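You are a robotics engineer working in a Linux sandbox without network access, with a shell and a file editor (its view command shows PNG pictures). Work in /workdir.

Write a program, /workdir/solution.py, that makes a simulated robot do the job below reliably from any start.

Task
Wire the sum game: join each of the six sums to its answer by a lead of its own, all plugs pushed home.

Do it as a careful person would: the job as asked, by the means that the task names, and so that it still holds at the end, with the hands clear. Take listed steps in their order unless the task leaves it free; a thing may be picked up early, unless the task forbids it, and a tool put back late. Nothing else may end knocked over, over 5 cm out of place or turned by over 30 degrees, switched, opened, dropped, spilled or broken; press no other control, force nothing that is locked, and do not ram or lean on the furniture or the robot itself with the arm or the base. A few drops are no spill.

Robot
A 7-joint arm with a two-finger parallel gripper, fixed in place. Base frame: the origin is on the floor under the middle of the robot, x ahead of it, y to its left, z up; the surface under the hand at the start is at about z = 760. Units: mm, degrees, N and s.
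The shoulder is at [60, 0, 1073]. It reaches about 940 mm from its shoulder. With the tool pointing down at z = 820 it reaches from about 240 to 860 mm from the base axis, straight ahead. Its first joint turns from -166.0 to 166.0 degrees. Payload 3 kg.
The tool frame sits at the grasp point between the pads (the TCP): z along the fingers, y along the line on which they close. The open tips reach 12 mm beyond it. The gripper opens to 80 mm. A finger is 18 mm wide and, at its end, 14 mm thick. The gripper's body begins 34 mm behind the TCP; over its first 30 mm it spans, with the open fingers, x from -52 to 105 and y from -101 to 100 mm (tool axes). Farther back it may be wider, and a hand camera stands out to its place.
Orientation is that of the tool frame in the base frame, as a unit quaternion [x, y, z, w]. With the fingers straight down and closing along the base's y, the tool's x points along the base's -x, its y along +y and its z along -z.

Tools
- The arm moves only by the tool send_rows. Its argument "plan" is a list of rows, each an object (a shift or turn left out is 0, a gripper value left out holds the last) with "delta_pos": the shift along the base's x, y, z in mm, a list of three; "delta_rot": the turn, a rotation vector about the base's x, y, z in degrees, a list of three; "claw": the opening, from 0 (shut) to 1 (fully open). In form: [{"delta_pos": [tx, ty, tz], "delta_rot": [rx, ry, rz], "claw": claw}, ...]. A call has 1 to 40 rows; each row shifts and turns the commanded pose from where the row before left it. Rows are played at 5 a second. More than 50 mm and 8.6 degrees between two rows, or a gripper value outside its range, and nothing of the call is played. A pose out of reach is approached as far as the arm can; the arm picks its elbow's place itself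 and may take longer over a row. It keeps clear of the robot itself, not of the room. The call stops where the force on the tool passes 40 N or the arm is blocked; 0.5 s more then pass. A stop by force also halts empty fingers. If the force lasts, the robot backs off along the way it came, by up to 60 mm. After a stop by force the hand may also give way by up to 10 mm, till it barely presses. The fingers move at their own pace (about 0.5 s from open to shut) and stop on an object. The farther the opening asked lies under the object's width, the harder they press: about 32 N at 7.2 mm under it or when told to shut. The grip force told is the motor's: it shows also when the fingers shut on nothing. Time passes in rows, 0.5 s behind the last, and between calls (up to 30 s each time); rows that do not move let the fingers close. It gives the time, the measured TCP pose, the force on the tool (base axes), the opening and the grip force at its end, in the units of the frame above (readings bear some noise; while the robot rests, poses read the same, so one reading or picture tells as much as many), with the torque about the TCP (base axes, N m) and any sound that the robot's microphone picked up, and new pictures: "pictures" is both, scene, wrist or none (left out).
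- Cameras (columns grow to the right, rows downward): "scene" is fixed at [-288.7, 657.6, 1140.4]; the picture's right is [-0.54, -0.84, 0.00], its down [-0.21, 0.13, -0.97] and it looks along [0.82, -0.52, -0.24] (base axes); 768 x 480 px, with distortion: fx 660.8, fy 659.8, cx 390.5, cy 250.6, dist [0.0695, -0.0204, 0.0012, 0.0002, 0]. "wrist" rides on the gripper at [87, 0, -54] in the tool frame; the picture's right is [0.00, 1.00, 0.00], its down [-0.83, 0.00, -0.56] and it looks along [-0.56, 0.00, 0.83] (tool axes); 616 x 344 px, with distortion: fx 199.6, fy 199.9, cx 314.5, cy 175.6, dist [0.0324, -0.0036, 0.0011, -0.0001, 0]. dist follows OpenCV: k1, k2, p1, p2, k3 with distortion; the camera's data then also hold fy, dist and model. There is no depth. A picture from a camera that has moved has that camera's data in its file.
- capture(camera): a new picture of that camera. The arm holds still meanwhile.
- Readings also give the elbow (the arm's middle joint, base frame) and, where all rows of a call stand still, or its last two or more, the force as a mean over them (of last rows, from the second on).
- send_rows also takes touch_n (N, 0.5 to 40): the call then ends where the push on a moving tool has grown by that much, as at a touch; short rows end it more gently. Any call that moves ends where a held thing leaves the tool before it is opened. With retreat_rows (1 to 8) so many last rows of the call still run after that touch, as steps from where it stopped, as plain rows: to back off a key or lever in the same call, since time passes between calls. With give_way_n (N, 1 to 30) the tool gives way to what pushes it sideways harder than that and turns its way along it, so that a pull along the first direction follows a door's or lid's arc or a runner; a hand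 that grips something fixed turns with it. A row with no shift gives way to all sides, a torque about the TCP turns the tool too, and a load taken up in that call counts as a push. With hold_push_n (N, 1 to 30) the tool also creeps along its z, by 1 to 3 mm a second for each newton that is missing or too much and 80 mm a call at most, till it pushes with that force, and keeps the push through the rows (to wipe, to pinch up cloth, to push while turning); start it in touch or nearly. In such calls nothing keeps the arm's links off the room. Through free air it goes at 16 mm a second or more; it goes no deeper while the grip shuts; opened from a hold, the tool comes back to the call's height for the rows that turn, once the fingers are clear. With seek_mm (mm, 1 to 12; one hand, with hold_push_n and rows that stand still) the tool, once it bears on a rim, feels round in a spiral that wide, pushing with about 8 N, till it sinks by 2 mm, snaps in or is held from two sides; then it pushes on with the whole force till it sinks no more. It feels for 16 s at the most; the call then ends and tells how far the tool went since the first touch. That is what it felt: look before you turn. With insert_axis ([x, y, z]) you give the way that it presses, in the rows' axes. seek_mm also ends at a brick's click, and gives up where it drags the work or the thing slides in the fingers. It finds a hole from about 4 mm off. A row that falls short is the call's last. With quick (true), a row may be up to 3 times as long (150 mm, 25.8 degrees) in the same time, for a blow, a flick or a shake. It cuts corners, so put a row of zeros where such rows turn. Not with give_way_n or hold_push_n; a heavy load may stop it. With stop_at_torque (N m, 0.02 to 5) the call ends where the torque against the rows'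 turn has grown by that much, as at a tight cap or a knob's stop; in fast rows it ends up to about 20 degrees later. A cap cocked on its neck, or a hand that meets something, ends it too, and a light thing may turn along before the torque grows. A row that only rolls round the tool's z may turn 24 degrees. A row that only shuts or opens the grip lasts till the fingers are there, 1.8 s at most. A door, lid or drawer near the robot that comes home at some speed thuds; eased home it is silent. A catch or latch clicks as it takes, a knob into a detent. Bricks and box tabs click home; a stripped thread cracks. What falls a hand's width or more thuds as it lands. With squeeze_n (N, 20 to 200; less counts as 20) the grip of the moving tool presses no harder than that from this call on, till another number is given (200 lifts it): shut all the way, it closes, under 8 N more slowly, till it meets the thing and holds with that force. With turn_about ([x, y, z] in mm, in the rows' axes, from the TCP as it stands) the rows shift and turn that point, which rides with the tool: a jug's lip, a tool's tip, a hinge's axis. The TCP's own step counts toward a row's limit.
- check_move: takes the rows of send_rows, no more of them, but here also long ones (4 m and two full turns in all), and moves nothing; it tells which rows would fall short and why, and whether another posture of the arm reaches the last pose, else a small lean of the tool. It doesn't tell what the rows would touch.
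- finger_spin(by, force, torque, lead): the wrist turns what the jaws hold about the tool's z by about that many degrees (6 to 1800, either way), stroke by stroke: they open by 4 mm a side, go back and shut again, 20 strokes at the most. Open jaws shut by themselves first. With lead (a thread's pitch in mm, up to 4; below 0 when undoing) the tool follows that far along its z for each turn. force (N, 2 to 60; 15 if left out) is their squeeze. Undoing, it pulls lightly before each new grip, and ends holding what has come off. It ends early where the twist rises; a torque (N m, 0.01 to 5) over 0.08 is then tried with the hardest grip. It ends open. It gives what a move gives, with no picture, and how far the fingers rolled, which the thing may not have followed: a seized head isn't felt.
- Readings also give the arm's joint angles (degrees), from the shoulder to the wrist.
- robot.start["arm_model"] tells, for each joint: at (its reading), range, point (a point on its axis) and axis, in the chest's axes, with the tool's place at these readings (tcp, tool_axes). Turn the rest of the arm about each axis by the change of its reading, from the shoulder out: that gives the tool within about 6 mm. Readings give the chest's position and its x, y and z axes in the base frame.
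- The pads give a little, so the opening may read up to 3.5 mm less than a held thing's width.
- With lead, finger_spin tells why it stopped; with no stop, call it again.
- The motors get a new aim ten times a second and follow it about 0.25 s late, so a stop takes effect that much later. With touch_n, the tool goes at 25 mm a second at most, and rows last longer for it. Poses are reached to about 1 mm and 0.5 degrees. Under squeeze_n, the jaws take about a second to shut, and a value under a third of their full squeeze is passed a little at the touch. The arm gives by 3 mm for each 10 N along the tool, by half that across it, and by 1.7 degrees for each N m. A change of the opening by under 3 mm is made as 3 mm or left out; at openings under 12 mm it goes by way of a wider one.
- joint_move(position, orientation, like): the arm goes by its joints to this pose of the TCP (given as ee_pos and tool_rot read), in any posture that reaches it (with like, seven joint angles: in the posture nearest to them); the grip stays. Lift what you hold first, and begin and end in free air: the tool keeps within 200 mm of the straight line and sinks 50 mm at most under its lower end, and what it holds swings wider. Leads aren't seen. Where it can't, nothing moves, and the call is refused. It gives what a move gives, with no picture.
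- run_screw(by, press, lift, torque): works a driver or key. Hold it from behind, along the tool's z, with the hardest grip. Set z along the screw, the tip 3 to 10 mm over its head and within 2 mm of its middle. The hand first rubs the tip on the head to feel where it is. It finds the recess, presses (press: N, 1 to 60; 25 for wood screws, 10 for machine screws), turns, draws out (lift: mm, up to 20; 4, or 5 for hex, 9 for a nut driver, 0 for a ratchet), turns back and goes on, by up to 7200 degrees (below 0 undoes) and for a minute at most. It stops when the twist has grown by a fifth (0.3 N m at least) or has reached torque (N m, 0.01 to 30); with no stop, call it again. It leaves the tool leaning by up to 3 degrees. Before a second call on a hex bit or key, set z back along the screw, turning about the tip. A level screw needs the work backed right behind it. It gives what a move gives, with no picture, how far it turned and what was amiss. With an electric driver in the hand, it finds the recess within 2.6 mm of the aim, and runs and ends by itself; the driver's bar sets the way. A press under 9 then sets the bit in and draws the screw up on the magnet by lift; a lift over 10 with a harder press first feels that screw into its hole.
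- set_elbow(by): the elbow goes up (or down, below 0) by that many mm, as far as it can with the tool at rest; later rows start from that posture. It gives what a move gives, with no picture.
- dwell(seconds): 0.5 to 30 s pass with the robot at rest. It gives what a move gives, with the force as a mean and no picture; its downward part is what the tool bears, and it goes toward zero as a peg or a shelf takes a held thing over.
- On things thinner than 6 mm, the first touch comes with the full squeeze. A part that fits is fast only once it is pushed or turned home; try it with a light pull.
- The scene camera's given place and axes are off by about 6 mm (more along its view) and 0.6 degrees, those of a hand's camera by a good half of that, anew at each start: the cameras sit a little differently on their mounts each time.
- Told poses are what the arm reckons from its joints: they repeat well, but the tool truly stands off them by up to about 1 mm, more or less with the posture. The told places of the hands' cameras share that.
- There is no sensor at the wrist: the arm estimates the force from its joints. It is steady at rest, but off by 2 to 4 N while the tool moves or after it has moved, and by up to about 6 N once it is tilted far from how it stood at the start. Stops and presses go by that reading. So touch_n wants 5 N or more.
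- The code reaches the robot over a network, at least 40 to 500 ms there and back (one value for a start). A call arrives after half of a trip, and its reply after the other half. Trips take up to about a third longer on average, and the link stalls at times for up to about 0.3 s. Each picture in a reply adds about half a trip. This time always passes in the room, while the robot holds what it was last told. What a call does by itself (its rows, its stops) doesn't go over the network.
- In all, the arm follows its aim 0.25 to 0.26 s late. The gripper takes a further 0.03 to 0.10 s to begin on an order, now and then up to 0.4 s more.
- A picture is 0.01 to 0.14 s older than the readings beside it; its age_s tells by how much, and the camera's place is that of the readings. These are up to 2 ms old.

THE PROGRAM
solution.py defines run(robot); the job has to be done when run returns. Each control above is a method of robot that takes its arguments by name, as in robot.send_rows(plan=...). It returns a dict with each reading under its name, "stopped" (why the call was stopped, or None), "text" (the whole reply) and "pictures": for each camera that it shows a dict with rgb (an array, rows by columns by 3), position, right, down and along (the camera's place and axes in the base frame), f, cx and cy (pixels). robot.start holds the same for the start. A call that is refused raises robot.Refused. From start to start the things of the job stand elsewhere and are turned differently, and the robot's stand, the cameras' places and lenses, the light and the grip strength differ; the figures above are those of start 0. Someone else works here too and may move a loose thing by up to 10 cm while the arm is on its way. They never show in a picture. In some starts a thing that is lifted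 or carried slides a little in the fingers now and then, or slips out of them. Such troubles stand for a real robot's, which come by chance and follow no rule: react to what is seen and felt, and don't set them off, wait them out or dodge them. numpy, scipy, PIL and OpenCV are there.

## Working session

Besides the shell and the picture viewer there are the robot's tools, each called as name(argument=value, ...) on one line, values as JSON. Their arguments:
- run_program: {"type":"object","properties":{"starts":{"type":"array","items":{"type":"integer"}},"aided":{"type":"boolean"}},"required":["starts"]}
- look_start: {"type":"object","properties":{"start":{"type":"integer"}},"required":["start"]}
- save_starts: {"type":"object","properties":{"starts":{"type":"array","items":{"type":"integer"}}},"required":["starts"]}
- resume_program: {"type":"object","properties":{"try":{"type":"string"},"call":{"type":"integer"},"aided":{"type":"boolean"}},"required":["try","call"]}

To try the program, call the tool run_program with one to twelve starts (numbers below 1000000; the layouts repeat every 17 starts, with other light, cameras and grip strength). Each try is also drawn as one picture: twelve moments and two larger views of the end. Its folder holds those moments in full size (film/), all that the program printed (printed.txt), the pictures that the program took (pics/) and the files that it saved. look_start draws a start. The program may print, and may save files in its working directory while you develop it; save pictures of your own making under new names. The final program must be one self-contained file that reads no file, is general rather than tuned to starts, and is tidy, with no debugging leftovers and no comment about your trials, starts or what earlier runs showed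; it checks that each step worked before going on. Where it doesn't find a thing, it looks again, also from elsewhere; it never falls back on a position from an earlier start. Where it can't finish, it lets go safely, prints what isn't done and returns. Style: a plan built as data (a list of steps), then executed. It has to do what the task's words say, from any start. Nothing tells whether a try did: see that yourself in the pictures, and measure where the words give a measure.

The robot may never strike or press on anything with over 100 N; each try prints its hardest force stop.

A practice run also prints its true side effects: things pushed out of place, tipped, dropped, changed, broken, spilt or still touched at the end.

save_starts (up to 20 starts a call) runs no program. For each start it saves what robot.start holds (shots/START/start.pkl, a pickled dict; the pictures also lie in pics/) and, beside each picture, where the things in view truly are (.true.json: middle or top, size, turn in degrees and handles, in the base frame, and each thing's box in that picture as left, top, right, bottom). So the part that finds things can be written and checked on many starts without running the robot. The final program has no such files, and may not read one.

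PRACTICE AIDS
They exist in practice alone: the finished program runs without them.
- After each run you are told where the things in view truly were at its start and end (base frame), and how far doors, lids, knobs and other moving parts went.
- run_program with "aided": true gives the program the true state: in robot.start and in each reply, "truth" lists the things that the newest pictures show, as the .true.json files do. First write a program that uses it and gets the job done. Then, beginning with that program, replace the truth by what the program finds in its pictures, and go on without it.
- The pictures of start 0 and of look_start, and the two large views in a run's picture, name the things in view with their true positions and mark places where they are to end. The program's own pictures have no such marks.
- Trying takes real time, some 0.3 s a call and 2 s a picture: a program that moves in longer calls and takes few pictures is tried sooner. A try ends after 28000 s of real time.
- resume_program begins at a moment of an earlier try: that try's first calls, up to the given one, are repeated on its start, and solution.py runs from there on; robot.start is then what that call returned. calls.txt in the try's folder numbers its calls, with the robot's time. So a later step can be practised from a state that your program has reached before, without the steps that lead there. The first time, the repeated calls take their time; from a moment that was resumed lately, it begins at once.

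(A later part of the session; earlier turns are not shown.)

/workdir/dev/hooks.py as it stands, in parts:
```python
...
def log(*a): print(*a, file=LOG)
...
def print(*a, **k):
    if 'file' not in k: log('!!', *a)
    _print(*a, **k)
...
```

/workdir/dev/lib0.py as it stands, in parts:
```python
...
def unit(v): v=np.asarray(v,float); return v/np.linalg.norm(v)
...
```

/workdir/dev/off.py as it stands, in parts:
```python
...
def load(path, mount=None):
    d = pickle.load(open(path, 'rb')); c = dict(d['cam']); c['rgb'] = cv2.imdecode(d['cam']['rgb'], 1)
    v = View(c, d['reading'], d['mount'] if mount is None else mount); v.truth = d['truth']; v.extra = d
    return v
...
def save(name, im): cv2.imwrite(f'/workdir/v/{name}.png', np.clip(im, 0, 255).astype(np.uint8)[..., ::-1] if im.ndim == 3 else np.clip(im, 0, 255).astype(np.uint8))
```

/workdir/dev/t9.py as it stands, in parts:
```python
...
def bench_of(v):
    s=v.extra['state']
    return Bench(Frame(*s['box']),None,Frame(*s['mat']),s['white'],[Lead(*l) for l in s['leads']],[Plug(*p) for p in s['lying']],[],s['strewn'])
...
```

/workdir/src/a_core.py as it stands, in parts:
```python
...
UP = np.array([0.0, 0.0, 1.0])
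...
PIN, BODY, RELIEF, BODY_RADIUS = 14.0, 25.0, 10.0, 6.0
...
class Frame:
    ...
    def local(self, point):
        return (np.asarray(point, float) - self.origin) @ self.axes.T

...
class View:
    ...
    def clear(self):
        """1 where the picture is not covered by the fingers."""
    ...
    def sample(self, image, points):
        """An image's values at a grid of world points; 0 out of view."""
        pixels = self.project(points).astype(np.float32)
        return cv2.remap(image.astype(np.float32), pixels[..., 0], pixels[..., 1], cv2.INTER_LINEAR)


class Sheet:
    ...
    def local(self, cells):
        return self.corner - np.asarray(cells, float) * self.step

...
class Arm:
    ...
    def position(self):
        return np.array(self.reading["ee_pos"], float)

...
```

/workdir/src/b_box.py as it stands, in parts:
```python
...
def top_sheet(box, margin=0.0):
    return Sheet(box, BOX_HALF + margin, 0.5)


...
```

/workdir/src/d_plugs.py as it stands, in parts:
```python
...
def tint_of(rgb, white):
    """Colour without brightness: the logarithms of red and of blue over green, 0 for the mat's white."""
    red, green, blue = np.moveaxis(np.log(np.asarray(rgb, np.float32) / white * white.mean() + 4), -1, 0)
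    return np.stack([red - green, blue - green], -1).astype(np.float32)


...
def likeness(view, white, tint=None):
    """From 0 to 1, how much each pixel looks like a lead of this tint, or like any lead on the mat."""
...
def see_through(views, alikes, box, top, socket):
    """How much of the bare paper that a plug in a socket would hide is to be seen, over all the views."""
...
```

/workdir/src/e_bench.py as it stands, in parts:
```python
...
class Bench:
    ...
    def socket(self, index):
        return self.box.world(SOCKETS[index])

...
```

```bash
cd /workdir; cat src/c_read.py src/d_plugs.py src/e_bench.py
```

```text
# ---------------------------------------------------------------- reading the sums

GLYPHS = "0123456789+-*/"
FONT = np.array([[" .:+#".index(shade) for shade in row] for row in (
    "  :##:   .:#+    .+##+.  :+##+.    .++.  +####+   :##+. .######: :+##+.  .+##+                                  ",
    " :####: .+###   .##++##..##+##+    +##. .##::::  :#++#+ .++++##:.##:+##..##++#+    ..                      ..   ",
    " ##..## :::##   .+:  ##..+: .#+   :###. .#+     .##. ..     .##.:#+ .##.:#+  ##.   ++           .+:  :+.   ::   ",
    ".#+  :#.  .##       .##.    :#+  .+++#. .##:::  .#+.:.      +#: .##..##.:#:  +#:  .#+            +#::#+    ..   ",
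    ".#:  :#:  .##       +#+   .+##.  ++.+#. .#####+ :#####+    .#+   :####: .##..##:.:+##+:.:+++++:.  +##+  ::+++::.",
    ".#:  :#:  .##     .+#+.   .+##: :#: +#:  :: .##::##..##:   +#.  .+#++#+. +#####::######::+###++.  :##+  :++++++:",
    ".#+  :#.  .##    .##+       .##.+#++##+.     :#::#+  :#:  .##   :#+  +#:  .:.+#. ..##.           :#++#:   ....  ",
    " ##. ##   .##    +#+    :+. .##.:######:.:.  +#:.##  +#:  :#+   +#:  +#: .. .##.   ++           .++. ++.   ::   ",
    " :####: .:+##::.:##++::.:##++#+    .+#: .##++##. +#++##.  +#:   :##::##..##++#:    ::            .    .    :.   ",
    "  :##:  :+###++.:#####+. :+##+.     :+.  :+##+.   +##+.   +#.    :+##+.  .+##:                                  ",
)], np.float32).reshape(10, len(GLYPHS), 8).transpose(1, 0, 2).copy()
OPERATIONS = {"+": operator.add, "-": operator.sub, "*": operator.mul, "/": operator.truediv}


def read_label(patch):
    """The likely texts of a patch of print, best first. All glyphs are equally wide."""
    patch = cv2.GaussianBlur(patch, (0, 0), 0.7)
    patch = np.clip((patch - np.median(patch)) / (np.percentile(patch, 98) - np.median(patch) + 1e-6), 0, 1)
    rows, columns = np.nonzero(patch > 0.5)
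    height, width = np.ptp(rows) + 1.0, np.ptp(columns) + 1.0
    count = int(np.clip(round((width / height + 0.1) / 0.79), 1, 5))
    pitch, choices = (width + 0.1 * height) / count, []
    for place in range(count):
        scores = np.zeros(len(GLYPHS))
        for down, right in itertools.product((-1.0, -0.5, 0.0), (-2.5, -1.5, -0.5, 0.5, 1.5)):
            grid = np.meshgrid(rows.min() + down + height * np.linspace(0, 1, 40),
                               columns.min() + right - 0.05 * height + pitch * (place + np.linspace(0, 1, 32)),
                               indexing="ij")
            cell = cv2.resize(ndimage.map_coordinates(patch, grid, order=1), (8, 10), interpolation=cv2.INTER_AREA)
            scores = np.maximum(scores, [cv2.matchTemplate(cell, glyph, cv2.TM_CCOEFF_NORMED)[0, 0] for glyph in FONT])
        choices.append([(score, glyph) for score, glyph in zip(scores, GLYPHS) if score >= scores.max() - 0.05])
    readings = sorted(itertools.product(*choices), key=lambda glyphs: -sum(score for score, _ in glyphs))
    return ["".join(glyph for _, glyph in glyphs) for glyphs in readings]


def value_of(text):
    terms = re.fullmatch(r"(\d+)(?:(\D)([1-9]\d*))?", text)
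    return terms and (OPERATIONS[terms[2]](int(terms[1]), int(terms[3])) if terms[2] else int(terms[1]))


def read_pairs(top, box):
    """For each sum its text, its socket and the socket of its answer."""
    sheet = top_sheet(box)
    texts = [read_label(cut(top, sheet, LABELS[i], (13, 23 if i in SUMS else 19))) for i in range(len(SOCKETS))]
    answers = {int(texts[i][0]): i for i in ANSWERS if texts[i][0].isdigit()}
    pairs = []
    for index in SUMS:
        text = next((text for text in texts[index] if value_of(text) in answers), None)
        if text is None:
            raise Trouble(f"the sum read as {texts[index][0]} has no answer on the box")
        pairs.append((f"{text}={value_of(text):g}", index, answers.pop(value_of(text))))
    return pairs


# ---------------------------------------------------------------- seeing the mat and the plugs

def tint_of(rgb, white):
    """Colour without brightness: the logarithms of red and of blue over green, 0 for the mat's white."""
    red, green, blue = np.moveaxis(np.log(np.asarray(rgb, np.float32) / white * white.mean() + 4), -1, 0)
    return np.stack([red - green, blue - green], -1).astype(np.float32)


def find_mat(views, box):
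    """The frame of the mat under the box, and its colour."""
    floor = box.lifted(-BOX_HEIGHT)
    sheet = Sheet(floor, (300, 600), 3.0)
    shown = [view.sample(view.clear() * (1 - box_outline(view, box)), sheet.points) > 0.99 for view in views]
    colours = [view.sample(view.rgb, sheet.points) for view in views]
    beside = (abs(sheet.xy[..., 0]) < 60) & (abs(abs(sheet.xy[..., 1]) - 260) < 80)
    white = np.median(np.vstack([rgb[valid & beside] for rgb, valid in zip(colours, shown)]), 0)
    votes = [valid * np.where(np.linalg.norm(tint_of(rgb, white), axis=-1) < 0.15, 1.0, -1.0)
             for rgb, valid in zip(colours, shown)]
    vote = np.clip(np.sum(votes, 0), -1, 1).astype(np.float32)
    pattern, best, found = Sheet(Frame(np.zeros(3), 0.0), (300, 500), 3.0), -np.inf, None
    for turn in range(-30, 31, 2):
        beyond = np.max(abs(Frame(np.zeros(3), turn).local(pattern.points)) - MAT_HALF, -1)
        rim = np.where(abs(beyond) < 20, -np.sign(beyond), 0).astype(np.float32)
        score = cv2.filter2D(vote, -1, rim, borderType=cv2.BORDER_CONSTANT)
        if score.max() > best:
            best = score.max()
            found = Frame(sheet.points[np.unravel_index(score.argmax(), score.shape)], box.heading + turn)
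    return found, white


def box_outline(view, box):
    """1 where the picture shows the box."""
    corners = np.array([(1, 1), (1, -1), (-1, -1), (-1, 1), (1, 1)]) * (BOX_HALF + 2)
    edge = np.vstack([np.linspace(a, b, 20) for a, b in zip(corners, corners[1:])])
    mask = np.zeros(view.rgb.shape[:2], np.float32)
    for height in (0.0, -BOX_HEIGHT / 2, -BOX_HEIGHT):
        cv2.fillPoly(mask, [view.project(box.world(edge, height)).astype(np.int32)], 1.0)
    return mask


def likeness(view, white, tint=None):
    """From 0 to 1, how much each pixel looks like a lead of this tint, or like any lead on the mat."""
    rgb = cv2.GaussianBlur(view.rgb.astype(np.float32), (0, 0), 0.6)
    seen, light = tint_of(rgb, white), (rgb / white).max(-1)
    strength = np.linalg.norm(seen, axis=-1)
    paper = cv2.morphologyEx(cv2.GaussianBlur(light, (0, 0), 2), cv2.MORPH_CLOSE, np.ones((35, 35), np.uint8))
    dark = np.clip((0.75 - light / (paper + 0.01)) / 0.4, 0, 1)
    if tint is None:
        return np.maximum(dark, np.clip(strength / 0.4 - 0.3, 0, 1))
    if np.linalg.norm(tint) < 0.3:
        return dark * np.clip((0.45 - strength) / 0.2, 0, 1)
    along = seen @ tint / (tint @ tint)
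    across = abs(seen @ np.array([-tint[1], tint[0]])) / (tint @ tint)
    return (np.clip(along / 0.6 - 0.2, 0, 1) * np.clip((0.35 * along + 0.05 - across) / 0.12, 0, 1)).astype(np.float32)


def widened(alike):
    """Solid patches grown by a pixel: against a coloured ground their edges take on another tint."""
    cross = cv2.getStructuringElement(cv2.MORPH_CROSS, (3, 3))
    return np.maximum(alike, cv2.dilate(cv2.erode(alike, cross), cross, iterations=2))


@dataclass
class Plug:
    """A plug: the middle of its body's front face, and the way its pin points."""
    front: np.ndarray
    axis: np.ndarray
    score: float = 0.0

    @property
    def heading(self):
        return heading_of(self.axis)

    def at(self, back):
        return self.front - np.multiply.outer(back, self.axis)

    def distance(self, points):
        """How far points are from the plug's axis, seen from above."""
        back = np.clip((self.front - points) @ self.axis, -PIN, BODY + RELIEF)
        return np.linalg.norm((points - self.at(back))[..., :2], axis=-1)

    def in_tool(self, position, axes):
        return Plug((self.front - position) @ axes, self.axis @ axes, self.score)

    def from_tool(self, position, axes):
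        return Plug(position + axes @ self.front, axes @ self.axis, self.score)


def spot_plugs(view, alike, sheet, least=0.65):
    """The plugs that lie in a sheet's plane, roughly placed, best first."""
    seen = view.sample(alike * view.clear(), sheet.points)
    pattern, scores = Sheet(Frame(np.zeros(3), 0.0), (42, 42), sheet.step), []
    headings = np.arange(0, 360, 10)
    for heading in headings:
        ahead, aside = np.moveaxis(Frame(np.zeros(3), heading).local(pattern.points), -1, 0)
        back, aside = BODY / 2 - ahead, abs(aside)
        radius = np.interp(back, (BODY, BODY + 0.1, BODY + RELIEF, BODY + RELIEF + 5), (6.0, 4.2, 2.5, 2.0))
        parts = ((1.0, (back > 0) & (back < BODY) & (aside < 5.5)),
                 (0.25, (back > BODY) & (back < BODY + RELIEF + 14) & (aside < radius)),
                 (-0.7, (back > 0) & (back < BODY + RELIEF + 8) & (aside > radius + 2) & (aside < radius + 8)),
                 (-0.55, (back < -3) & (back > -22) & (aside < 6)))
        shape = sum(weight * part / part.sum() for weight, part in parts)
        scores.append(cv2.filter2D(seen, -1, shape.astype(np.float32)))
    best, plugs = np.max(scores, 0), []
    while best.max() > least:
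        cell = np.unravel_index(best.argmax(), best.shape)
        axis = level(sheet.frame.heading + headings[np.argmax([score[cell] for score in scores])])
        plugs.append(Plug(sheet.points[cell] + axis * BODY / 2, axis, float(best[cell])))
        offset = sheet.points - sheet.points[cell]
        best[np.linalg.norm(offset - np.clip(offset @ axis, -22, 15)[..., None] * axis, axis=-1) < 11] = 0
    return plugs


def silhouette(view, plug, pixels):
    """From 0 to 1, how much of each pixel the plug's body and relief cover."""
    first = unit(np.cross(plug.axis, view.position - plug.front))
    angles = np.linspace(0, 2 * np.pi, 24, endpoint=False)[:, None]
    ring = np.cos(angles) * first + np.sin(angles) * np.cross(plug.axis, first)
    distance = np.inf
    for part in (((0, BODY_RADIUS), (BODY, BODY_RADIUS)), ((BODY, 4.2), (BODY + RELIEF, 2.5))):
        points = view.project(np.vstack([plug.at(back) + radius * ring for back, radius in part]))
        sides = ConvexHull(points).equations
        distance = np.minimum(distance, np.max(pixels @ sides[:, :2].T + sides[:, 2], -1))
    return 0.5 - 0.5 * np.tanh(distance / 1.2)


def fit_plug(view, alike, model, spreads, longest=BODY + RELIEF):
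    """The plug `model(x)` whose outline fits best; x starts at 0 and stays within about `spreads`."""
    spreads, x = np.asarray(spreads, float), np.zeros(len(spreads))
    clear = view.clear()
    for margin in (7, 4):
        plug = model(x)
        mask = np.zeros(alike.shape, np.uint8)
        ends = view.project(plug.at(np.array([0.0, longest - BODY_RADIUS]))).round().astype(int)
        radius = BODY_RADIUS * view.picture["f"] / ((plug.front - view.position) @ view.axes[:, 2])
        cv2.line(mask, tuple(map(int, ends[0])), tuple(map(int, ends[1])), 1, int(np.clip(2 * (radius + margin), 1, 99)))
        rows, columns = np.nonzero(mask * clear)
        if len(rows) < 60:
            return plug
        pixels, seen = np.column_stack([columns, rows]).astype(float), alike[rows, columns]
        x = least_squares(lambda x: np.append(silhouette(view, model(x), pixels) - seen, x / spreads), x,
                          loss="soft_l1", f_scale=0.4, max_nfev=25).x
    plug = model(x)
    cover = silhouette(view, plug, pixels)
    plug.score = float(np.minimum(cover, seen).sum() / (np.maximum(cover, seen).sum() + 1e-6))
    return plug


def fit_lying(view, alike, rough):
    return fit_plug(view, alike, lambda x: Plug(rough.front + np.append(x[:2], 0.0), level(rough.heading + x[2])),
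                    (5, 5, 10))


def see_through(views, alikes, box, top, socket):
    """How much of the bare paper that a plug in a socket would hide is to be seen, over all the views."""
    paper = (ndimage.maximum_filter(top, 7) < 0.25).astype(np.float32)
    bare, shown = 0.0, 10.0
    for view, alike in zip(views, alikes):
        across = unit(np.cross(UP, view.position - socket)) * np.linspace(-3.5, 3.5, 5)[:, None, None]
        rays = socket + np.linspace(6, BODY, 12)[:, None] * UP + across - view.position
        behind = view.position + rays * (socket[2] - view.position[2]) / rays[..., 2:]
        weights = ndimage.map_coordinates(paper, np.moveaxis(top_sheet(box).cells(box.local(behind)), -1, 0), order=0)
        weights *= view.sample(view.clear(), behind)
        bare, shown = bare + np.sum(weights * view.sample(1 - alike, behind)), shown + weights.sum()
    return float(bare / shown)


def fit_held(view, alike, held):
    """The plug between the pads, taken to have slid along its axis since it was `held` there (tool frame)."""
    def model(x, slide):
        return Plug(held.at(x[1] + slide) + (0.0, x[0], 0.0), held.axis).from_tool(view.tcp, view.tool)

    fits = [fit_plug(view, alike, lambda x: model(x, slide), (2.0, 4.0), longest=BODY - 6) for slide in (-5, 0, 5)]
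    return max(fits, key=lambda plug: plug.score).in_tool(view.tcp, view.tool)


def fit_rim(view, front):
    """The middle of an upright plug's front at a known height, from the edge of its rim towards the camera."""
    spokes = np.array([level(heading_of(view.position - front) + angle) for angle in range(-80, 81, 8)])
    steps = np.linspace(-3.5, 3.5, 29)
    for _ in range(5):
        points = front + BODY_RADIUS * spokes
        rim = view.project(points)
        tangents = view.project(points + 0.1 * np.cross(UP, spokes)) - rim
        normals = tangents[:, ::-1] * (1, -1) / np.linalg.norm(tangents, axis=1, keepdims=True)
        normals *= np.sign(np.sum(normals * (view.project(points + spokes) - rim), 1, keepdims=True))
        pixels = (rim[:, None] + normals[:, None] * steps[:, None]).astype(np.float32)
        colours = cv2.remap(view.rgb.astype(np.float32), pixels[..., 0], pixels[..., 1], cv2.INTER_CUBIC)
        outside = colours[:, -5:].mean(1, keepdims=True)
        contrast = colours[:, :5].mean(1, keepdims=True) - outside
        inside = np.sum((colours - outside) * contrast, -1) / (np.sum(contrast ** 2, -1) + 1)
        offsets = (np.clip(inside, -0.1, 1.1).mean(1) - 0.5) * np.ptp(steps)
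        weights = np.clip(np.linalg.norm(contrast[:, 0], axis=1) / 40, 0, 1)
        slopes = np.stack([np.sum((view.project(points + way) - rim) * normals, 1) for way in np.eye(3)[:2]], 1)
        fit = least_squares(lambda x: weights * (slopes @ x - offsets), (0, 0), loss="soft_l1", f_scale=0.3)
        front = front + np.append(fit.x, 0.0)
    return front


def tint_of_plug(view, white, plug):
    across = np.cross(UP, plug.axis) * np.linspace(-3, 3, 5)[:, None, None]
    rgb = view.sample(view.rgb, plug.at(np.linspace(4, BODY - 4, 9)) + across)
    return np.median(tint_of(rgb, white).reshape(-1, 2), 0)


# ---------------------------------------------------------------- choosing grips and places

PICK_OPENING = 24.0
REAR_GRIP = 17.5
STANDING = Plug(np.array([-2.6, 0.0, 31.0]), np.array([0.0, 0.0, 1.0]))


def block(*ranges):
    """A grid of points that fills a block."""
    sides = [np.linspace(low, high, int(np.ceil((high - low) / 8.0)) + 1) for low, high in ranges]
    return np.stack(np.meshgrid(*sides), -1).reshape(-1, 3)


HAND = np.vstack([
    block((-PAD_HALF, PAD_HALF), (PICK_OPENING / 2, PICK_OPENING / 2 + 14), (-12, FINGERTIP)),
    block((-PAD_HALF, PAD_HALF), (-PICK_OPENING / 2 - 14, -PICK_OPENING / 2), (-12, FINGERTIP)),
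    block((-17, 17), (-101, 101), (-36, -36)),
    block((-32, 32), (-101, 101), (-64, -64)),
    block((-52, -20), (-32, 32), (-53, -45)),
    block((70, 105), (-22, 22), (-44, -36)),
    [level(angle) * 50 + (0, 0, z) for angle in range(90, 271, 9) for z in range(-88, -137, -8)],
])


def pad_exit(tilt):
    """Where the axis of a lying plug leaves the pads, in the tool frame, with the fingertips on the mat."""
    return np.array([BODY_RADIUS / np.sin(np.radians(tilt)) - PAD_HALF, 0.0, FINGERTIP])


@dataclass
class Grip:
    """A way to take a lying plug. One with a steep tilt takes its rear, so that it can be stood up."""
    tilt: float
    turn: float

    @property
    def by_rear(self):
        return self.tilt > 30.0

    @property
    def pivot(self):
        """About where the plug turns between the pads, in the tool frame."""
        return pad_exit(self.tilt) - (2.2, 0.0, 4.0)

    def pose(self, plug):
        heading, tilt = plug.heading + self.turn, np.radians(self.tilt)
        axes = tool_axes(heading, self.tilt)
        if self.by_rear:
            return Pose(plug.at(REAR_GRIP) - axes @ pad_exit(self.tilt), heading, self.tilt)
        depth = FINGERTIP + (PAD_HALF * np.sin(tilt) - BODY_RADIUS) / np.cos(tilt)
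        return Pose(plug.at(BODY / 2) - depth * axes[:, 2], heading, self.tilt)


GRIPS = sorted((Grip(tilt, turn) for tilt in (45, 40, 35) for turn in (0, -8, 8, -16, 16, -24, 24)),
               key=lambda grip: 0.5 * abs(grip.turn) - grip.tilt)
GRIPS += [Grip(tilt, flip + turn) for turn in (0, -12, 12, -24, 24) for tilt in (15, 0) for flip in (0, 180)]


@dataclass
class Lead:
    """A lead: its colour, where a loose plug of it was last, the sockets that it is in, and where it was put down."""
    tint: np.ndarray
    place: np.ndarray
    sockets: list = field(default_factory=list)
    spots: list = field(default_factory=list)


@dataclass
class Bench:
    """What is known of the work place.

    `lying` are the loose plugs, `missed` the poses in which the fingers shut on nothing, and `strewn` the points of
    the mat that plugs and cords cover.
    """
    box: Frame
    top: np.ndarray
    mat: Frame
    white: np.ndarray
    leads: list = field(default_factory=list)
    lying: list = field(default_factory=list)
    missed: list = field(default_factory=list)
    strewn: np.ndarray = field(default_factory=lambda: np.empty((0, 3)))

    @property
    def filled(self):
        return [socket for lead in self.leads for socket in lead.sockets]

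    def socket(self, index):
        return self.box.world(SOCKETS[index])

    def side_of(self, point):
        return 1 if self.box.local(point)[1] > 0 else -1

    def on_box(self, points, margin=0.0):
        return np.all(abs(self.box.local(points)) < BOX_HALF + margin, -1)

    def on_mat(self, points, margin=0.0):
        return np.all(abs(self.mat.local(points)) < MAT_HALF + margin, -1)

    def ground(self, points, taken):
        """The height that the hand has to keep above. Other things stand close behind and beside the mat."""
        x, y = self.mat.local(points).T
        beyond = np.maximum(x - MAT_HALF[0], abs(y) - MAT_HALF[1])
        height = self.mat.origin[2] + np.select([beyond > 140, beyond > 70, beyond > 36], [190, 70, 47], -2.0)
        height[self.on_box(points, 4.0)] = self.box.origin[2] + (3.0 if not self.on_box(taken.front) else -2.0)
        for index in self.filled:
            near = np.linalg.norm((points - self.socket(index))[:, :2], axis=1) < BODY_RADIUS + 7
            height[near] = self.box.origin[2] + BODY + RELIEF + 3
        for plug in self.lying:
            if plug.distance(taken.at(BODY / 2)) > BODY_RADIUS:
                near = plug.distance(points) < BODY_RADIUS + 3
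                height[near] = np.maximum(height[near], plug.front[2] + BODY_RADIUS + 1)
        return height

    def allows(self, grip, plug):
        pose = grip.pose(plug)
        if not pose.feasible or any(np.linalg.norm(pose.position - other.position) < 4.0 for other in self.missed):
            return False
        points = pose.position + HAND @ pose.axes.T
        return bool(np.all(points[:, 2] > self.ground(points, plug)))

    def best_grip(self, plug):
        return next((grip for grip in GRIPS if self.allows(grip, plug)), None)

    def free_spot(self, side, socket, grip, used):
        """A new place where a grip can lay a plug so that it is easy to take, within the cord's reach of a socket."""
        def merit(plug):
            astray = [Plug(plug.front + level(self.box.heading + way) * 12, level(plug.heading + turn))
                      for way, turn in ((0, 12), (90, -12), (180, 12), (270, -12), (90, 12), (270, 12))]
            ease = np.mean([any(self.allows(grip, other) for grip in GRIPS[:10]) for other in astray])
            room = min([np.min(other.distance(plug.at(np.array([0.0, BODY])))) for other in self.lying] + [70.0])
            room += np.min(plug.distance(self.strewn), initial=30.0)
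            span = np.linalg.norm((plug.at(BODY + RELIEF + 30) - self.socket(socket))[:2])
            bend = abs(wrap(plug.heading - heading_of(plug.front - self.socket(socket))))
            again = sum(np.linalg.norm(plug.at(BODY) - other.at(BODY)) < 25 for other in used)
            return (1.5 * ease + room / 70 - max(span - CORD_REACH, 0) / 15 - bend / 150 - again
                    - self.mat.local(plug.front)[0] / 300)

        spots = [Plug(self.mat.world((x, side * y), BODY_RADIUS), level(self.mat.heading + side * heading))
                 for x in (-85, -60, -35, 0, 40) for y in (250, 275, 300, 330) for heading in (90, 115, 135, 155)]
        return max([plug for plug in spots if self.allows(grip, plug)] or spots, key=merit)

    def wall(self, side):
        """A free place on an end wall of the box, at the height of its top, and the heading towards it."""
        def room(x):
            way = self.box.world([(x, side * (BOX_HALF[1] + out)) for out in (0, 15)])
            return min([np.min(plug.distance(way)) for plug in self.lying] + [20.0])

        return self.box.world((max((-40, -25, -55, -10, 5, 20), key=room), side * BOX_HALF[1])), self.box.heading - side * 90

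    def approach(self, socket, heading):
        """A heading for the camera at a socket, near to a given one, with a free line of sight."""
        def hindrance(turn):
            sight = self.socket(socket) + np.outer((15, 30, 45, 60), level(heading + turn))
            gaps = [np.linalg.norm(sight - self.socket(other), axis=1).min() for other in self.filled if other != socket]
            reachable = Pose(self.socket(socket) + UP * 50, heading + turn).feasible
            return abs(turn) / 15 - min(gaps + [20.0]) - 100 * reachable

        return heading + min((0, -25, 25, -50, 50, -75, 75), key=hindrance)

    def beside(self, socket, heading):
        """A place on the top next to a socket, to its left or right as the camera looks, away from other plugs."""
        places = [self.socket(socket) + level(heading + turn) * 13 for turn in (90, -90)]
        return max(places, key=lambda place: min([np.linalg.norm(place - self.socket(other)) for other in self.filled]
                                                 + [40.0 + abs(self.box.local(place)[0]) / 10]))
```

```bash
cd /workdir; cat dev/hooks.py; cat dev/g4.py; cat dev/crop.py; cat dev/ed.py; cat dev/seg.sh; ls runs/023_start37 | head -20; grep -A30 '== inspect' runs/023_start37/log.txt | cut -c1-220 | head -60
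```

```text
# ---- practice only
import pickle, traceback, functools
np.set_printoptions(precision=1, suppress=True, linewidth=200)
LOG = open('log.txt', 'w', buffering=1)
def log(*a): print(*a, file=LOG)
_print = print
def print(*a, **k):
    if 'file' not in k: log('!!', *a)
    _print(*a, **k)
class Spy:
    def __init__(s, robot):
        s.r = robot; s.start = robot.start; s.Refused = robot.Refused; s.n = 0; s.last = robot.start; s.calls = 0; s.truth = None; s.tag = ''
    def send_rows(s, **k):
        L = s.last = s.r.send_rows(**k); s.calls += 1
        o = ' '.join(f'{a[:2]}{b:g}' for a, b in k.items() if a != 'plan')
        log(f"   #{s.calls} t{L['time_s']:.0f} n{len(k['plan'])} dz{sum(r.get('delta_pos', (0, 0, 0))[2] for r in k['plan']):.1f} p{L['ee_pos']} F{L['contact_force']} w{L['grip_width']} q{[round(q) for q in L['joint angles']]} {o} {(L['stopped'] or '')[:60]} {L.get('sound') or ''}")
        return L
    def joint_move(s, **k):
        try: L = s.last = s.r.joint_move(**k)
        except s.Refused as e: log('!! JOINT refused', e); raise
        finally: s.calls += 1
        log(f"   JOINT #{s.calls} t{L['time_s']:.0f} p{L['ee_pos']} q{[round(q) for q in L['joint angles']]} {L['stopped']}")
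        return L
    def dwell(s, **k):
        L = s.last = s.r.dwell(**k); s.calls += 1
        return L
    def capture(s, **k):
        L = s.r.capture(**k); s.calls += 1; s.truth = L.get('truth')
        c = dict(L['pictures'][k['camera']]); c['rgb'] = cv2.imencode('.png', c['rgb'])[1]
        w = WORKER[0]
        pickle.dump(dict(cam=c, reading={a: s.last[a] for a in ('ee_pos', 'tool_rot', 'grip_width')}, truth=s.truth, mount=w.arm.mount, tag=s.tag, state=state(w)), open(f'v{s.n:03d}.pkl', 'wb'))
        near = ''
        if s.truth and w.held:
            R = w.arm.axes
            for t in s.truth:
                if t['name'].endswith('plug') and np.linalg.norm(np.array(t['centre']) - w.arm.position) < 35:
                    near += f" {t['name']} in tool {(np.array(t['centre']) - w.arm.position) @ R} tilt {t.get('tilt')}"
        log(f'   #{s.calls} pic v{s.n:03d}{near}'); s.n += 1
        return L
WORKER = []
def state(w):
    b = w.bench
    if b is None: return None
    return dict(box=(b.box.origin, b.box.heading), mat=(b.mat.origin, b.mat.heading), white=b.white, leads=[(l.tint, l.place, list(l.sockets)) for l in b.leads],
                lying=[(p.front, p.axis) for p in b.lying], held=w.held and (w.held.front, w.held.axis), grip=w.grip and (w.grip.tilt, w.grip.turn), lead=getattr(w, 'cur', None), more=dict(sightings=list(w.sightings)), strewn=b.strewn[::4])
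def brief(x):
    b = WORKER[0].bench
    if isinstance(x, Pose): return 'Pose'
    if isinstance(x, Plug):
        if np.linalg.norm(x.front) < 100: return f'Held({x.front} a{np.degrees(np.arctan2(x.axis[0], x.axis[2])):.1f} s{x.score:.2f})'
        return f'Plug({b.box.local(x.front)} z{x.front[2] - b.box.origin[2]:.1f} h{wrap(x.heading - b.box.heading):.0f} s{x.score:.2f})'
    if isinstance(x, (list, tuple)): return '[' + ', '.join(map(brief, x)) + ']'
    if isinstance(x, Frame): return f'Frame({x.origin} {x.heading:.1f})'
    if isinstance(x, Lead): return f'Lead{[id(l) for l in b.leads].index(id(x))}{x.tint}'
    if isinstance(x, float): return f'{x:.2f}'
    return str(x)
def watch(owner, name, step=False):
    f = getattr(owner, name) if owner else globals()[name]
    @functools.wraps(f)
    def g(*a, **k):
        if step:
            w = a[0]; w.arm.robot.tag = name; log(f'== {name}', brief(a[1:]), f'#{w.arm.robot.calls}')
            if len(a) > 1 and isinstance(a[1], Lead): w.cur = [id(l) for l in w.bench.leads].index(id(a[1]))
        r = f(*a, **k)
        if r is not None: log(f'  > {name}', brief(r))
        return r
    setattr(owner, name, g) if owner else globals().__setitem__(name, g)
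for n in ('survey', 'pick', 'put_down', 'stand_up', 'lay_out', 'insert', 'press', 'tug', 'recover', 'inspect'): watch(Worker, n, True)
for n in ('find', 'loose_plugs', 'follow_box', 'seat'): watch(Worker, n)
_clasp = Worker.clasp
def clasp(s, home, height):
    n = s.arm.robot.calls; r = _clasp(s, home, height); log('  > CLASP', r, (s.arm.robot.calls - n + 1) // 3, round(s.arm.position[2] - home.position[2], 1), s.arm.opening); return r
Worker.clasp = clasp
_gauge = Worker.gauge
def gauge(s, *a):
    try: return _gauge(s, *a)
    finally: log('  > gauged', brief(s.held), np.round(s.sightings, 1).tolist())
Worker.gauge = gauge
_probe = Worker.probe
def probe(s, hole, misses):
    r = _probe(s, hole, misses); log('  > PROBES', len(misses), np.array(misses).tolist() and np.round(misses, 1).tolist(), 'hit', r and hole.local(s.tip)); return r
Worker.probe = probe
_push = Arm.push
def push(s, force, floor, *a):
    r = _push(s, force, floor, *a); log('  > PUSH', force, round(r - WORKER[0].bench.box.origin[2] - 37, 1)); return r
Arm.push = push
_press = Worker.press
def press(s, lead, socket):
    try: return _press(s, lead, socket)
    finally: pickle.dump(s.bench.top, open('top.pkl', 'wb'))
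Worker.press = press
_inspect = Worker.inspect
def inspect(s):
    try: return _inspect(s)
    finally:
        log('  > FILLED', sorted(s.bench.filled))
        for t in s.arm.robot.truth or []:
            if t['name'].endswith('plug'):
                c = np.array(t['centre']); d = s.bench.box.local(c) - SOCKETS; k = np.linalg.norm(d, axis=1).argmin()
                log('  > END', t['name'], k, d[k], round(c[2] - s.bench.box.origin[2], 1), t.get('tilt'))
Worker.inspect = inspect
PLUG_IN = (Worker.take, Worker.stand_up, Worker.lay_out, Worker.insert, Worker.press)
for n in ('fit_held', 'see_through', 'place_box'): watch(None, n)
watch(Bench, 'free_spot')
_init = Worker.__init__
def init(s, robot): WORKER.append(s); s.bench = None; _init(s, robot)
Worker.__init__ = init
_run = run
def run(robot):
    spy = Spy(robot)
    try: _run(spy)
    except Exception:
        log(traceback.format_exc()); _print(traceback.format_exc()[-600:])
    if WORKER[0].bench: pickle.dump(WORKER[0].bench.top, open('top.pkl', 'wb'))
__name__='x'
exec(open('/workdir/dev/t9.py').read())
for run in sorted(glob.glob('/workdir/runs/017_start*')+glob.glob('/workdir/runs/022_start*')):
    t=open(run+'/log.txt').read()
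    if '== inspect' not in t or run.endswith('25'): continue
    n=[int(x) for x in re.findall(r'pic v(\d+)',t[t.index('== inspect'):])[:3]]
    V=[load(f'{run}/v{k:03d}.pkl') for k in n]; b=bench_of(V[-1]); top=pickle.load(open(run+'/top.pkl','rb'))
    A=[np.max([likeness(v,b.white,l.tint) for l in b.leads],0) for v in V]
    r=[see_through(V,A,b.box,top,b.socket(k)) for k in range(13)]
    print(run[-11:],'filled max %.2f'%max(r[k] for k in b.filled),'empty',{k:round(r[k],2) for k in range(13) if k not in b.filled})
    if run.endswith('022_start28'): save('a',np.vstack([np.hstack([v.rgb,np.dstack([a*255]*3)])[20:250] for v,a in zip(V,A)]))
# crop.py out run cols scale box(x0,y0,x1,y1) n...
exec(open('/workdir/dev/off.py').read())
out,cols,sc=sys.argv[1],int(sys.argv[2]),float(sys.argv[3]); x0,y0,x1,y1=map(int,sys.argv[4].split(','))
T=[]; run=None
for a in sys.argv[5:]:
    if '_' in a: run=a; continue
    v=load(f'/workdir/runs/{run}/v{int(a):03d}.pkl'); t=cv2.resize(v.rgb[y0:y1,x0:x1],None,fx=sc,fy=sc,interpolation=cv2.INTER_CUBIC if sc>1 else cv2.INTER_AREA)
    cv2.putText(t,f"{run[9:]}:{a} {v.extra.get('tag','')}",(3,14),0,0.45,(255,255,255),1); T.append(t)
while len(T)%cols: T.append(T[0]*0)
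save(out,np.vstack([np.hstack(T[i:i+cols]) for i in range(0,len(T),cols)]))
def edit(p, pairs):
    p='/workdir/src/'+p; s=open(p).read()
    for a,b in pairs:
        assert s.count(a)==1,(a,s.count(a)); s=s.replace(a,b)
    open(p,'w').write(s)
def between(p,a,b,new):
    p='/workdir/src/'+p; s=open(p).read(); i=s.index(a); j=s.index(b,i); open(p,'w').write(s[:i]+new+s[j:])
#!/bin/sh
# seg.sh run from to : log between two call numbers
awk -v a=$2 -v b=$3 '/^   #/{n=substr($1,2)+0} n>=a && n<=b' /workdir/runs/$1/log.txt | sed 's/stopped in row \([0-9]*\): the force on the tool changed.*/TOUCH\1/; s/stopped in row \([0-9]*\): the held.*/LEFT\1/; s/, /,/g; s/  */ /g; s/ q\[[^]]*\]//; s/ t[0-9][0-9]* / /; s/ in tool//' | cut -c1-${4:-100}
calls.txt
film.png
log.txt
printed.txt
solution.py
top.pkl
v000.pkl
v001.pkl
v002.pkl
v003.pkl
v004.pkl
v005.pkl
v006.pkl
v007.pkl
v008.pkl
v009.pkl
v010.pkl
v011.pkl
v012.pkl
v013.pkl
== inspect [] #745
   #746 t1106 n7 dz72.1 p[365.3, 430.3, 963.4] F[-0.5, 1.0, -0.2] w79.8 q[74, 5, -20, 130, 3, 46, 62]   
   #748 pic v085
   #749 t1110 n9 dz0.0 p[323.6, 467.3, 963.3] F[0.7, 1.3, -1.0] w79.8 q[73, 6, -12, 128, 2, 46, 14]   
   #751 pic v086
   #752 t1114 n9 dz0.1 p[286.4, 508.3, 963.5] F[0.6, 1.1, -1.1] w79.8 q[76, 9, -11, 124, 2, 48, -36]   
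   #754 pic v087
  > see_through 0.05
  > see_through 0.00
  > see_through 0.02
  > see_through 0.06
  > see_through 0.07
  > see_through 0.01
  > see_through 0.00
  > see_through 0.24
  > see_through 0.01
  > see_through 0.02
  > see_through 0.57
  > see_through 0.05
  > FILLED [1, 2, 3, 4, 5, 6, 7, 9, 10, 11, 12]
  > END red plug 6 [ 0.4 -0.9] 10.8 0
  > END red plug 2 [ 0.6 -0.7] 10.8 0
  > END blue plug 0 [ 0.9 -1.1] 10.8 0
  > END blue plug 10 [ 0.6 -0.5] 10.8 1
  > END green plug 7 [ 1.  -0.6] 10.8 0
  > END green plug 5 [ 0.2 -0.7] 10.8 0
  > END orange plug 12 [-0.3 -0.6] 10.8 0
  > END orange plug 1 [ 0.8 -1.6] 10.8 0
  > END purple plug 11 [ 0.5 -0.9] 10.8 0
  > END purple plug 4 [-0.3 -0.9] 10.8 0
== pick [Lead5[-0.4  0.7]] #754
--
== inspect [] #826
   #827 t1287 n12 dz17.2 p[365.3, 431.0, 962.9] F[1.0, 0.3, -1.9] w80.1 q[2, 8, 53, 129, -9, 46, 71]   
   JOINT #828 t1289 p[365.5, 430.9, 962.7] q[59, 5, -5, 130, 0, 45, 64] None
   #830 pic v105
   #831 t1293 n9 dz0.8 p[324.5, 468.2, 963.6] F[0.3, 0.2, -2.1] w80.1 q[59, 6, 2, 127, 0, 47, 15]   
   #833 pic v106
   #834 t1297 n9 dz-0.1 p[286.0, 508.3, 964.0] F[-0.6, 0.2, -0.8] w80.1 q[58, 9, 9, 124, -2, 47, -33]   
   #836 pic v107
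  > see_through 0.76
  > see_through 0.00
  > see_through 0.41
  > see_through 0.86
  > see_through 0.87
  > see_through 0.86
  > see_through 0.80
  > see_through 0.88
  > see_through 0.87
  > see_through 0.76
  > see_through 0.29
  > FILLED [9, 10, 11]
  > END red plug 12 [-90.8  -6.6] 9.8 0
  > END red plug 12 [  2.5 -66.1] 10.8 1
  > END blue plug 12 [-168.7 -136.7] -131.2 43
  > END blue plug 12 [   3.8 -145.3] 10.8 0
  > END green plug 12 [-67.5 -41.3] 10.8 0
  > END green plug 5 [  40.4 -191.3] 10.8 0
  > END orange plug 5 [   6.4 -219.6] 10.8 0
  > END orange plug 12 [-24.3 -25.1] 10.8 0
```

```bash
cd /workdir; cat dev/t9.py; cat dev/off.py; cat > dev/g5.py <<'E'
__name__='x'
exec(open('/workdir/dev/t9.py').read())
for run in sorted(glob.glob('/workdir/runs/023_start*')):
    t=open(run+'/log.txt').read()
    if '== inspect' not in t: continue
    n=[int(x) for x in re.findall(r'pic v(\d+)',t[t.index('== inspect'):])[:3]]
    V=[load(f'{run}/v{k:03d}.pkl') for k in n]; b=bench_of(V[-1]); top=pickle.load(open(run+'/top.pkl','rb'))
    A=[np.max([likeness(v,b.white,l.tint) for l in b.leads],0) for v in V]
    r=[see_through(V,A,b.box,top,b.socket(k)) for k in range(13)]
    print(run[-11:],np.round(r,2).tolist())
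    if run.endswith('37'): save('a',cv2.resize(np.vstack([np.hstack([v.rgb,np.dstack([a*255]*3)])[20:250] for v,a in zip(V,A)]),None,fx=1.4,fy=1.4))
E
python3 dev/g5.py
```

```text
exec(open('/workdir/dev/off.py').read())
import time,re
def bench_of(v):
    s=v.extra['state']
    return Bench(Frame(*s['box']),None,Frame(*s['mat']),s['white'],[Lead(*l) for l in s['leads']],[Plug(*p) for p in s['lying']],[],s['strewn'])
def show(b,p): return f'{b.box.local(p.front)} {wrap(p.heading-b.box.heading):.0f}'
if __name__=='__main__':
  for s in range(20,32):
    run=f'/workdir/runs/017_start{s}'; out=[]
    for seg in open(run+'/log.txt').read().split('== '):
        m=re.search(r'> find \[Plug\(\[ *(\S+) +(\S+) *\] z(\S+) h(\S+) .*tilt=(\d+), turn=(-?\d+)',seg)
        if not seg.startswith('pick') or not m: continue
        pics=re.findall(r'pic v(\d+)',seg); b=bench_of(load(f'{run}/v{pics[-1]}.pkl'))
        p=Plug(b.box.world((float(m[1]),float(m[2])),float(m[3])),level(b.box.heading+float(m[4])))
        g=b.best_grip(p)
        if g is None or (g.tilt,g.turn)!=(int(m[5]),int(m[6])): out.append(f'{show(b,p)} {m[5]}/{m[6]}->{g and (g.tilt,g.turn)}')
    print(s,'; '.join(out[:6]))
  b=bench_of(load('/workdir/runs/017_start28/v091.pkl')); used=[]
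  for i in range(5):
    t=time.time(); p=b.free_spot(-1,3,Grip(15,0),used); used.append(p); print(show(b,p),b.best_grip(p),round(time.time()-t,1))
# offline helpers: load src + saved views
import sys, glob, pickle, os
for f in sorted(glob.glob('/workdir/src/*.py')): exec(compile(open(f).read(), f, 'exec'))
np.set_printoptions(precision=2, suppress=True, linewidth=170)
def load(path, mount=None):
    d = pickle.load(open(path, 'rb')); c = dict(d['cam']); c['rgb'] = cv2.imdecode(d['cam']['rgb'], 1)
    v = View(c, d['reading'], d['mount'] if mount is None else mount); v.truth = d['truth']; v.extra = d
    return v
STARTS = [1,2,3,4,5,6,7,8,9,13,14,16]
def survey(s):
    V = [load(f'/workdir/runs/011_start{s}/v{i:03d}.pkl', np.zeros(6)) for i in range(9)]
    p = f'/workdir/runs/011_start{s}/cal.pkl'
    if not os.path.exists(p):
        box = spot_box(V[0], 805.); D = find_discs(V[0], box); box = fit_frame(SOCKETS[list(D)], np.array(list(D.values())))
        for _ in range(2): m, box, e = calibrate(V[2:8], box)
        pickle.dump((m, box.origin, box.heading), open(p, 'wb'))
    m, o, h = pickle.load(open(p, 'rb'))
    for v in V: v.remount(m)
    return V, Frame(o, h)
def save(name, im): cv2.imwrite(f'/workdir/v/{name}.png', np.clip(im, 0, 255).astype(np.uint8)[..., ::-1] if im.ndim == 3 else np.clip(im, 0, 255).astype(np.uint8))
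023_start34 [0.44, 0.1, 0.01, 0.05, 0.01, 0.15, 0.0, 0.0, 0.3, 0.0, 0.0, 0.0, 0.02]
023_start35 [0.36, 0.42, 0.01, 0.15, 0.04, 0.22, 0.02, 0.0, 0.37, 0.0, 0.12, 0.0, 0.11]
023_start36 [0.37, 0.0, 0.06, 0.07, 0.02, 0.21, 0.01, 0.0, 0.37, 0.0, 0.0, 0.0, 0.04]
023_start37 [0.57, 0.01, 0.02, 0.05, 0.06, 0.24, 0.01, 0.0, 0.09, 0.0, 0.06, 0.02, 0.07]
023_start38 [0.41, 0.37, 0.01, 0.13, 0.02, 0.22, 0.01, 0.0, 0.44, 0.0, 0.0, 0.01, 0.05]
023_start39 [0.42, 0.13, 0.04, 0.07, 0.05, 0.22, 0.01, 0.0, 0.29, 0.0, 0.0, 0.0, 0.03]
023_start40 [0.46, 0.16, 0.08, 0.05, 0.06, 0.12, 0.0, 0.0, 0.4, 0.0, 0.06, 0.05, 0.01]
023_start41 [0.31, 0.16, 0.13, 0.19, 0.03, 0.21, 0.0, 0.0, 0.17, 0.0, 0.0, 0.0, 0.01]
023_start42 [0.49, 0.03, 0.02, 0.08, 0.05, 0.19, 0.02, 0.0, 0.21, 0.0, 0.0, 0.0, 0.11]
023_start43 [0.4, 0.0, 0.03, 0.09, 0.02, 0.17, 0.02, 0.0, 0.12, 0.0, 0.06, 0.01, 0.09]
023_start44 [0.34, 0.14, 0.05, 0.15, 0.03, 0.16, 0.01, 0.0, 0.41, 0.0, 0.0, 0.0, 0.01]
023_start45 [0.5, 0.0, 0.08, 0.05, 0.06, 0.17, 0.01, 0.0, 0.42, 0.0, 0.0, 0.0, 0.03]
```

View /workdir/v/a.png

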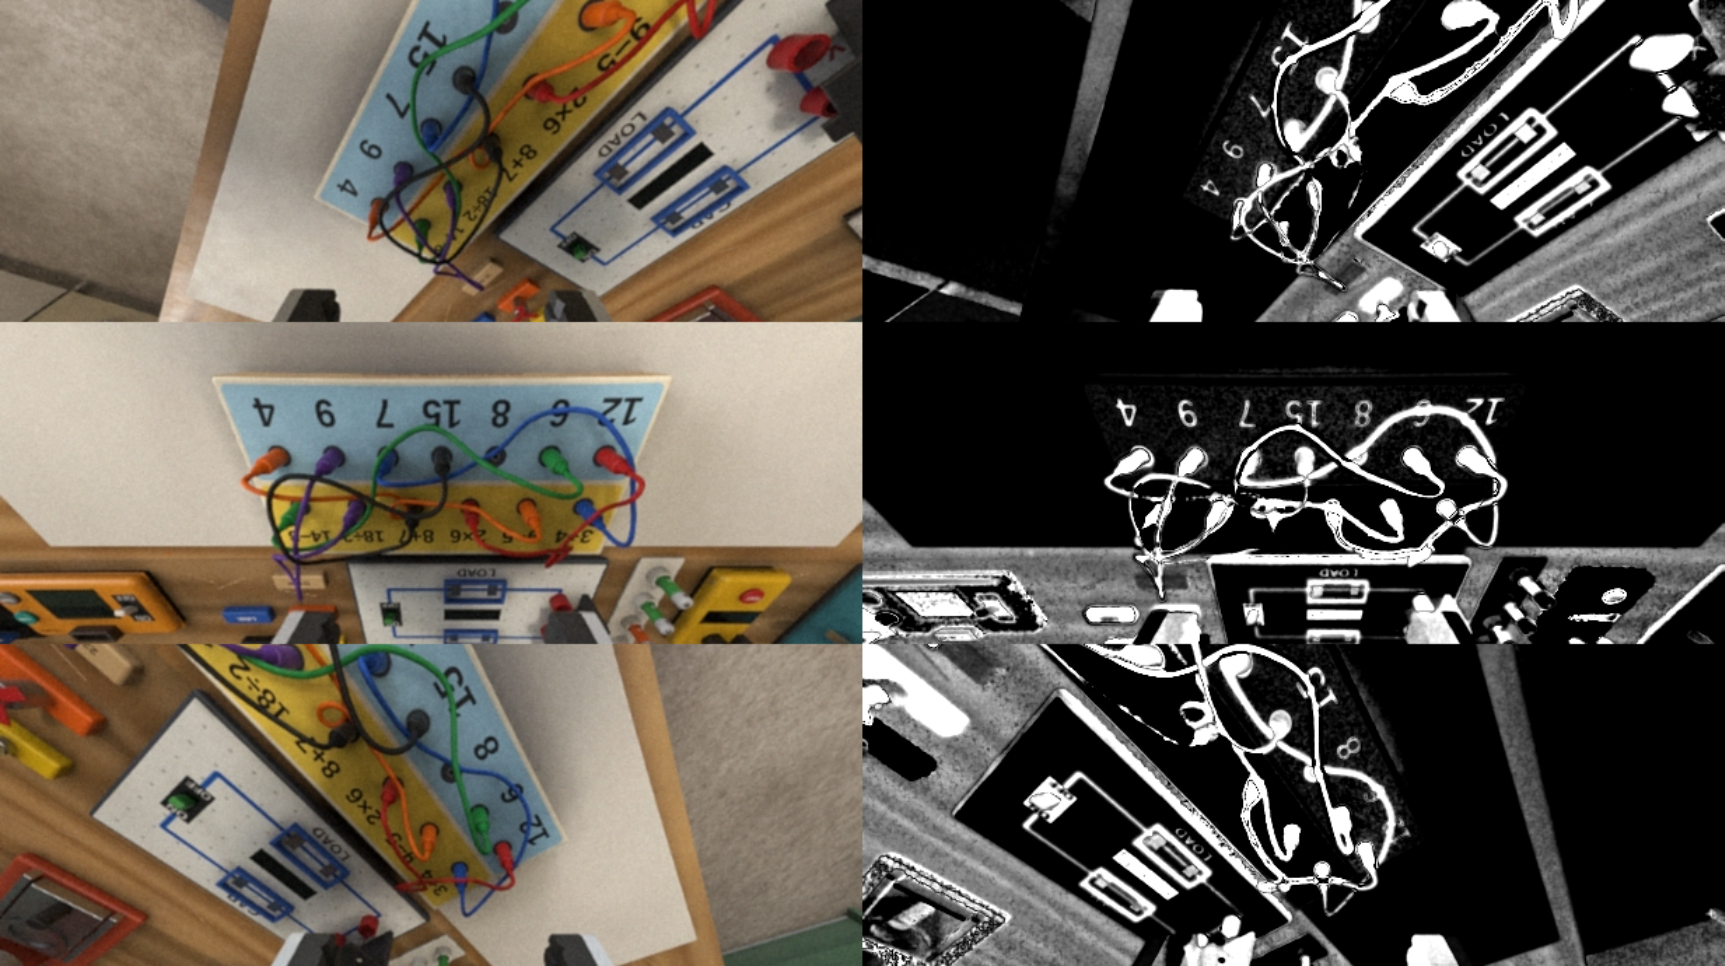

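```bash
cd /workdir; cat > dev/g6.py <<'E'
__name__='x'
exec(open('/workdir/dev/t9.py').read())
def bare_paper(view, box, top):
    sheet = top_sheet(box)
    blank = (ndimage.maximum_filter(top, 7) < 0.25) & (view.sample(view.clear(), sheet.points) > 0.99) & (abs(sheet.xy[..., 0]) > 3)
    rgb, bare = view.sample(view.rgb, sheet.points), np.zeros(sheet.shape, np.float32)
    for half in (sheet.xy[..., 0] > 0, sheet.xy[..., 0] <= 0):
        paper = np.median(rgb[blank & half], 0)
        bare[half] = (np.linalg.norm(tint_of(rgb[half], paper), axis=-1) < TH) & ((rgb[half] / paper)[:, 1] > 0.65)
    return bare * blank, blank.astype(np.float32)
def see2(views, maps, box, socket):
    bare, shown = 0.0, 10.0
    for view, (b, blank) in zip(views, maps):
        across = unit(np.cross(UP, view.position - socket)) * np.linspace(-3.5, 3.5, 5)[:, None, None]
        rays = socket + np.linspace(6, BODY, 12)[:, None] * UP + across - view.position
        behind = view.position + rays * (socket[2] - view.position[2]) / rays[..., 2:]
        cells = np.moveaxis(top_sheet(box).cells(box.local(behind)), -1, 0)
        bare += ndimage.map_coordinates(b, cells, order=0).sum(); shown += ndimage.map_coordinates(blank, cells, order=0).sum()
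    return bare / shown, shown
TH=0.22
for run in sorted(glob.glob('/workdir/runs/017_start*')+glob.glob('/workdir/runs/022_start*')+glob.glob('/workdir/runs/023_start*')):
    t=open(run+'/log.txt').read()
    if '== inspect' not in t or run.endswith('25'): continue
    n=[int(x) for x in re.findall(r'pic v(\d+)',t[t.index('== inspect'):])[:3]]
    V=[load(f'{run}/v{k:03d}.pkl') for k in n]; b=bench_of(V[-1]); top=pickle.load(open(run+'/top.pkl','rb'))
    M=[bare_paper(v,b.box,top) for v in V]
    r=[see2(V,M,b.box,b.socket(k)) for k in range(13)]
    print(run[-11:],'filled max %.2f'%max(r[k][0] for k in b.filled),'empty',{k:(round(float(r[k][0]),2),int(r[k][1])) for k in range(13) if k not in b.filled}, [int(x[1]) for x in r] if run.endswith('37') else '')
    if run.endswith('023_start37'): save('a',np.vstack([np.hstack([v.sample(v.rgb,top_sheet(b.box).points),np.dstack([m[0]*255,m[0]*255,m[1]*255])]) for v,m in zip(V,M)]))
E
python3 dev/g6.py
```

```text
017_start20 filled max 0.06 empty {8: (0.75, 40)} 
017_start21 filled max 0.00 empty {8: (0.74, 38)} 
017_start22 filled max 0.02 empty {8: (0.72, 36)} 
017_start23 filled max 0.03 empty {8: (0.73, 37)} 
017_start24 filled max 0.11 empty {8: (0.74, 38)} 
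017_start26 filled max 0.00 empty {8: (0.72, 36)} 
017_start27 filled max 0.00 empty {0: (0.74, 39), 1: (0.76, 42), 2: (0.7, 33), 3: (0.09, 11), 4: (0.84, 63), 5: (0.89, 88), 6: (0.75, 40), 7: (0.55, 22), 8: (0.72, 36), 9: (0.5, 20), 10: (0.8, 49), 11: (0.86, 71)} 
017_start28 filled max 0.00 empty {8: (0.73, 37), 9: (0.5, 24)} 
017_start29 filled max 0.02 empty {8: (0.74, 38)} 
017_start30 filled max 0.00 empty {8: (0.38, 16)} 
017_start31 filled max 0.00 empty {8: (0.74, 38)} 
022_start28 filled max 0.00 empty {8: (0.74, 38)} 
022_start30 filled max 0.00 empty {2: (0.31, 35), 8: (0.47, 19)} 
023_start34 filled max 0.00 empty {8: (0.33, 15)} 
023_start35 filled max 0.04 empty {8: (0.0, 16)} 
023_start36 filled max 0.00 empty {8: (0.38, 16)} 
023_start37 filled max 0.00 empty {8: (0.07, 14)} [83, 74, 41, 41, 74, 83, 77, 50, 14, 10, 14, 51, 76]
023_start38 filled max 0.00 empty {8: (0.44, 18)} 
023_start39 filled max 0.04 empty {8: (0.29, 14)} 
023_start40 filled max 0.06 empty {8: (0.41, 17)} 
023_start41 filled max 0.00 empty {8: (0.17, 12)} 
023_start42 filled max 0.00 empty {8: (0.23, 13)} 
023_start43 filled max 0.00 empty {8: (0.13, 15)} 
023_start44 filled max 0.00 empty {8: (0.0, 17)} 
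023_start45 filled max 0.00 empty {8: (0.44, 18)} 
```

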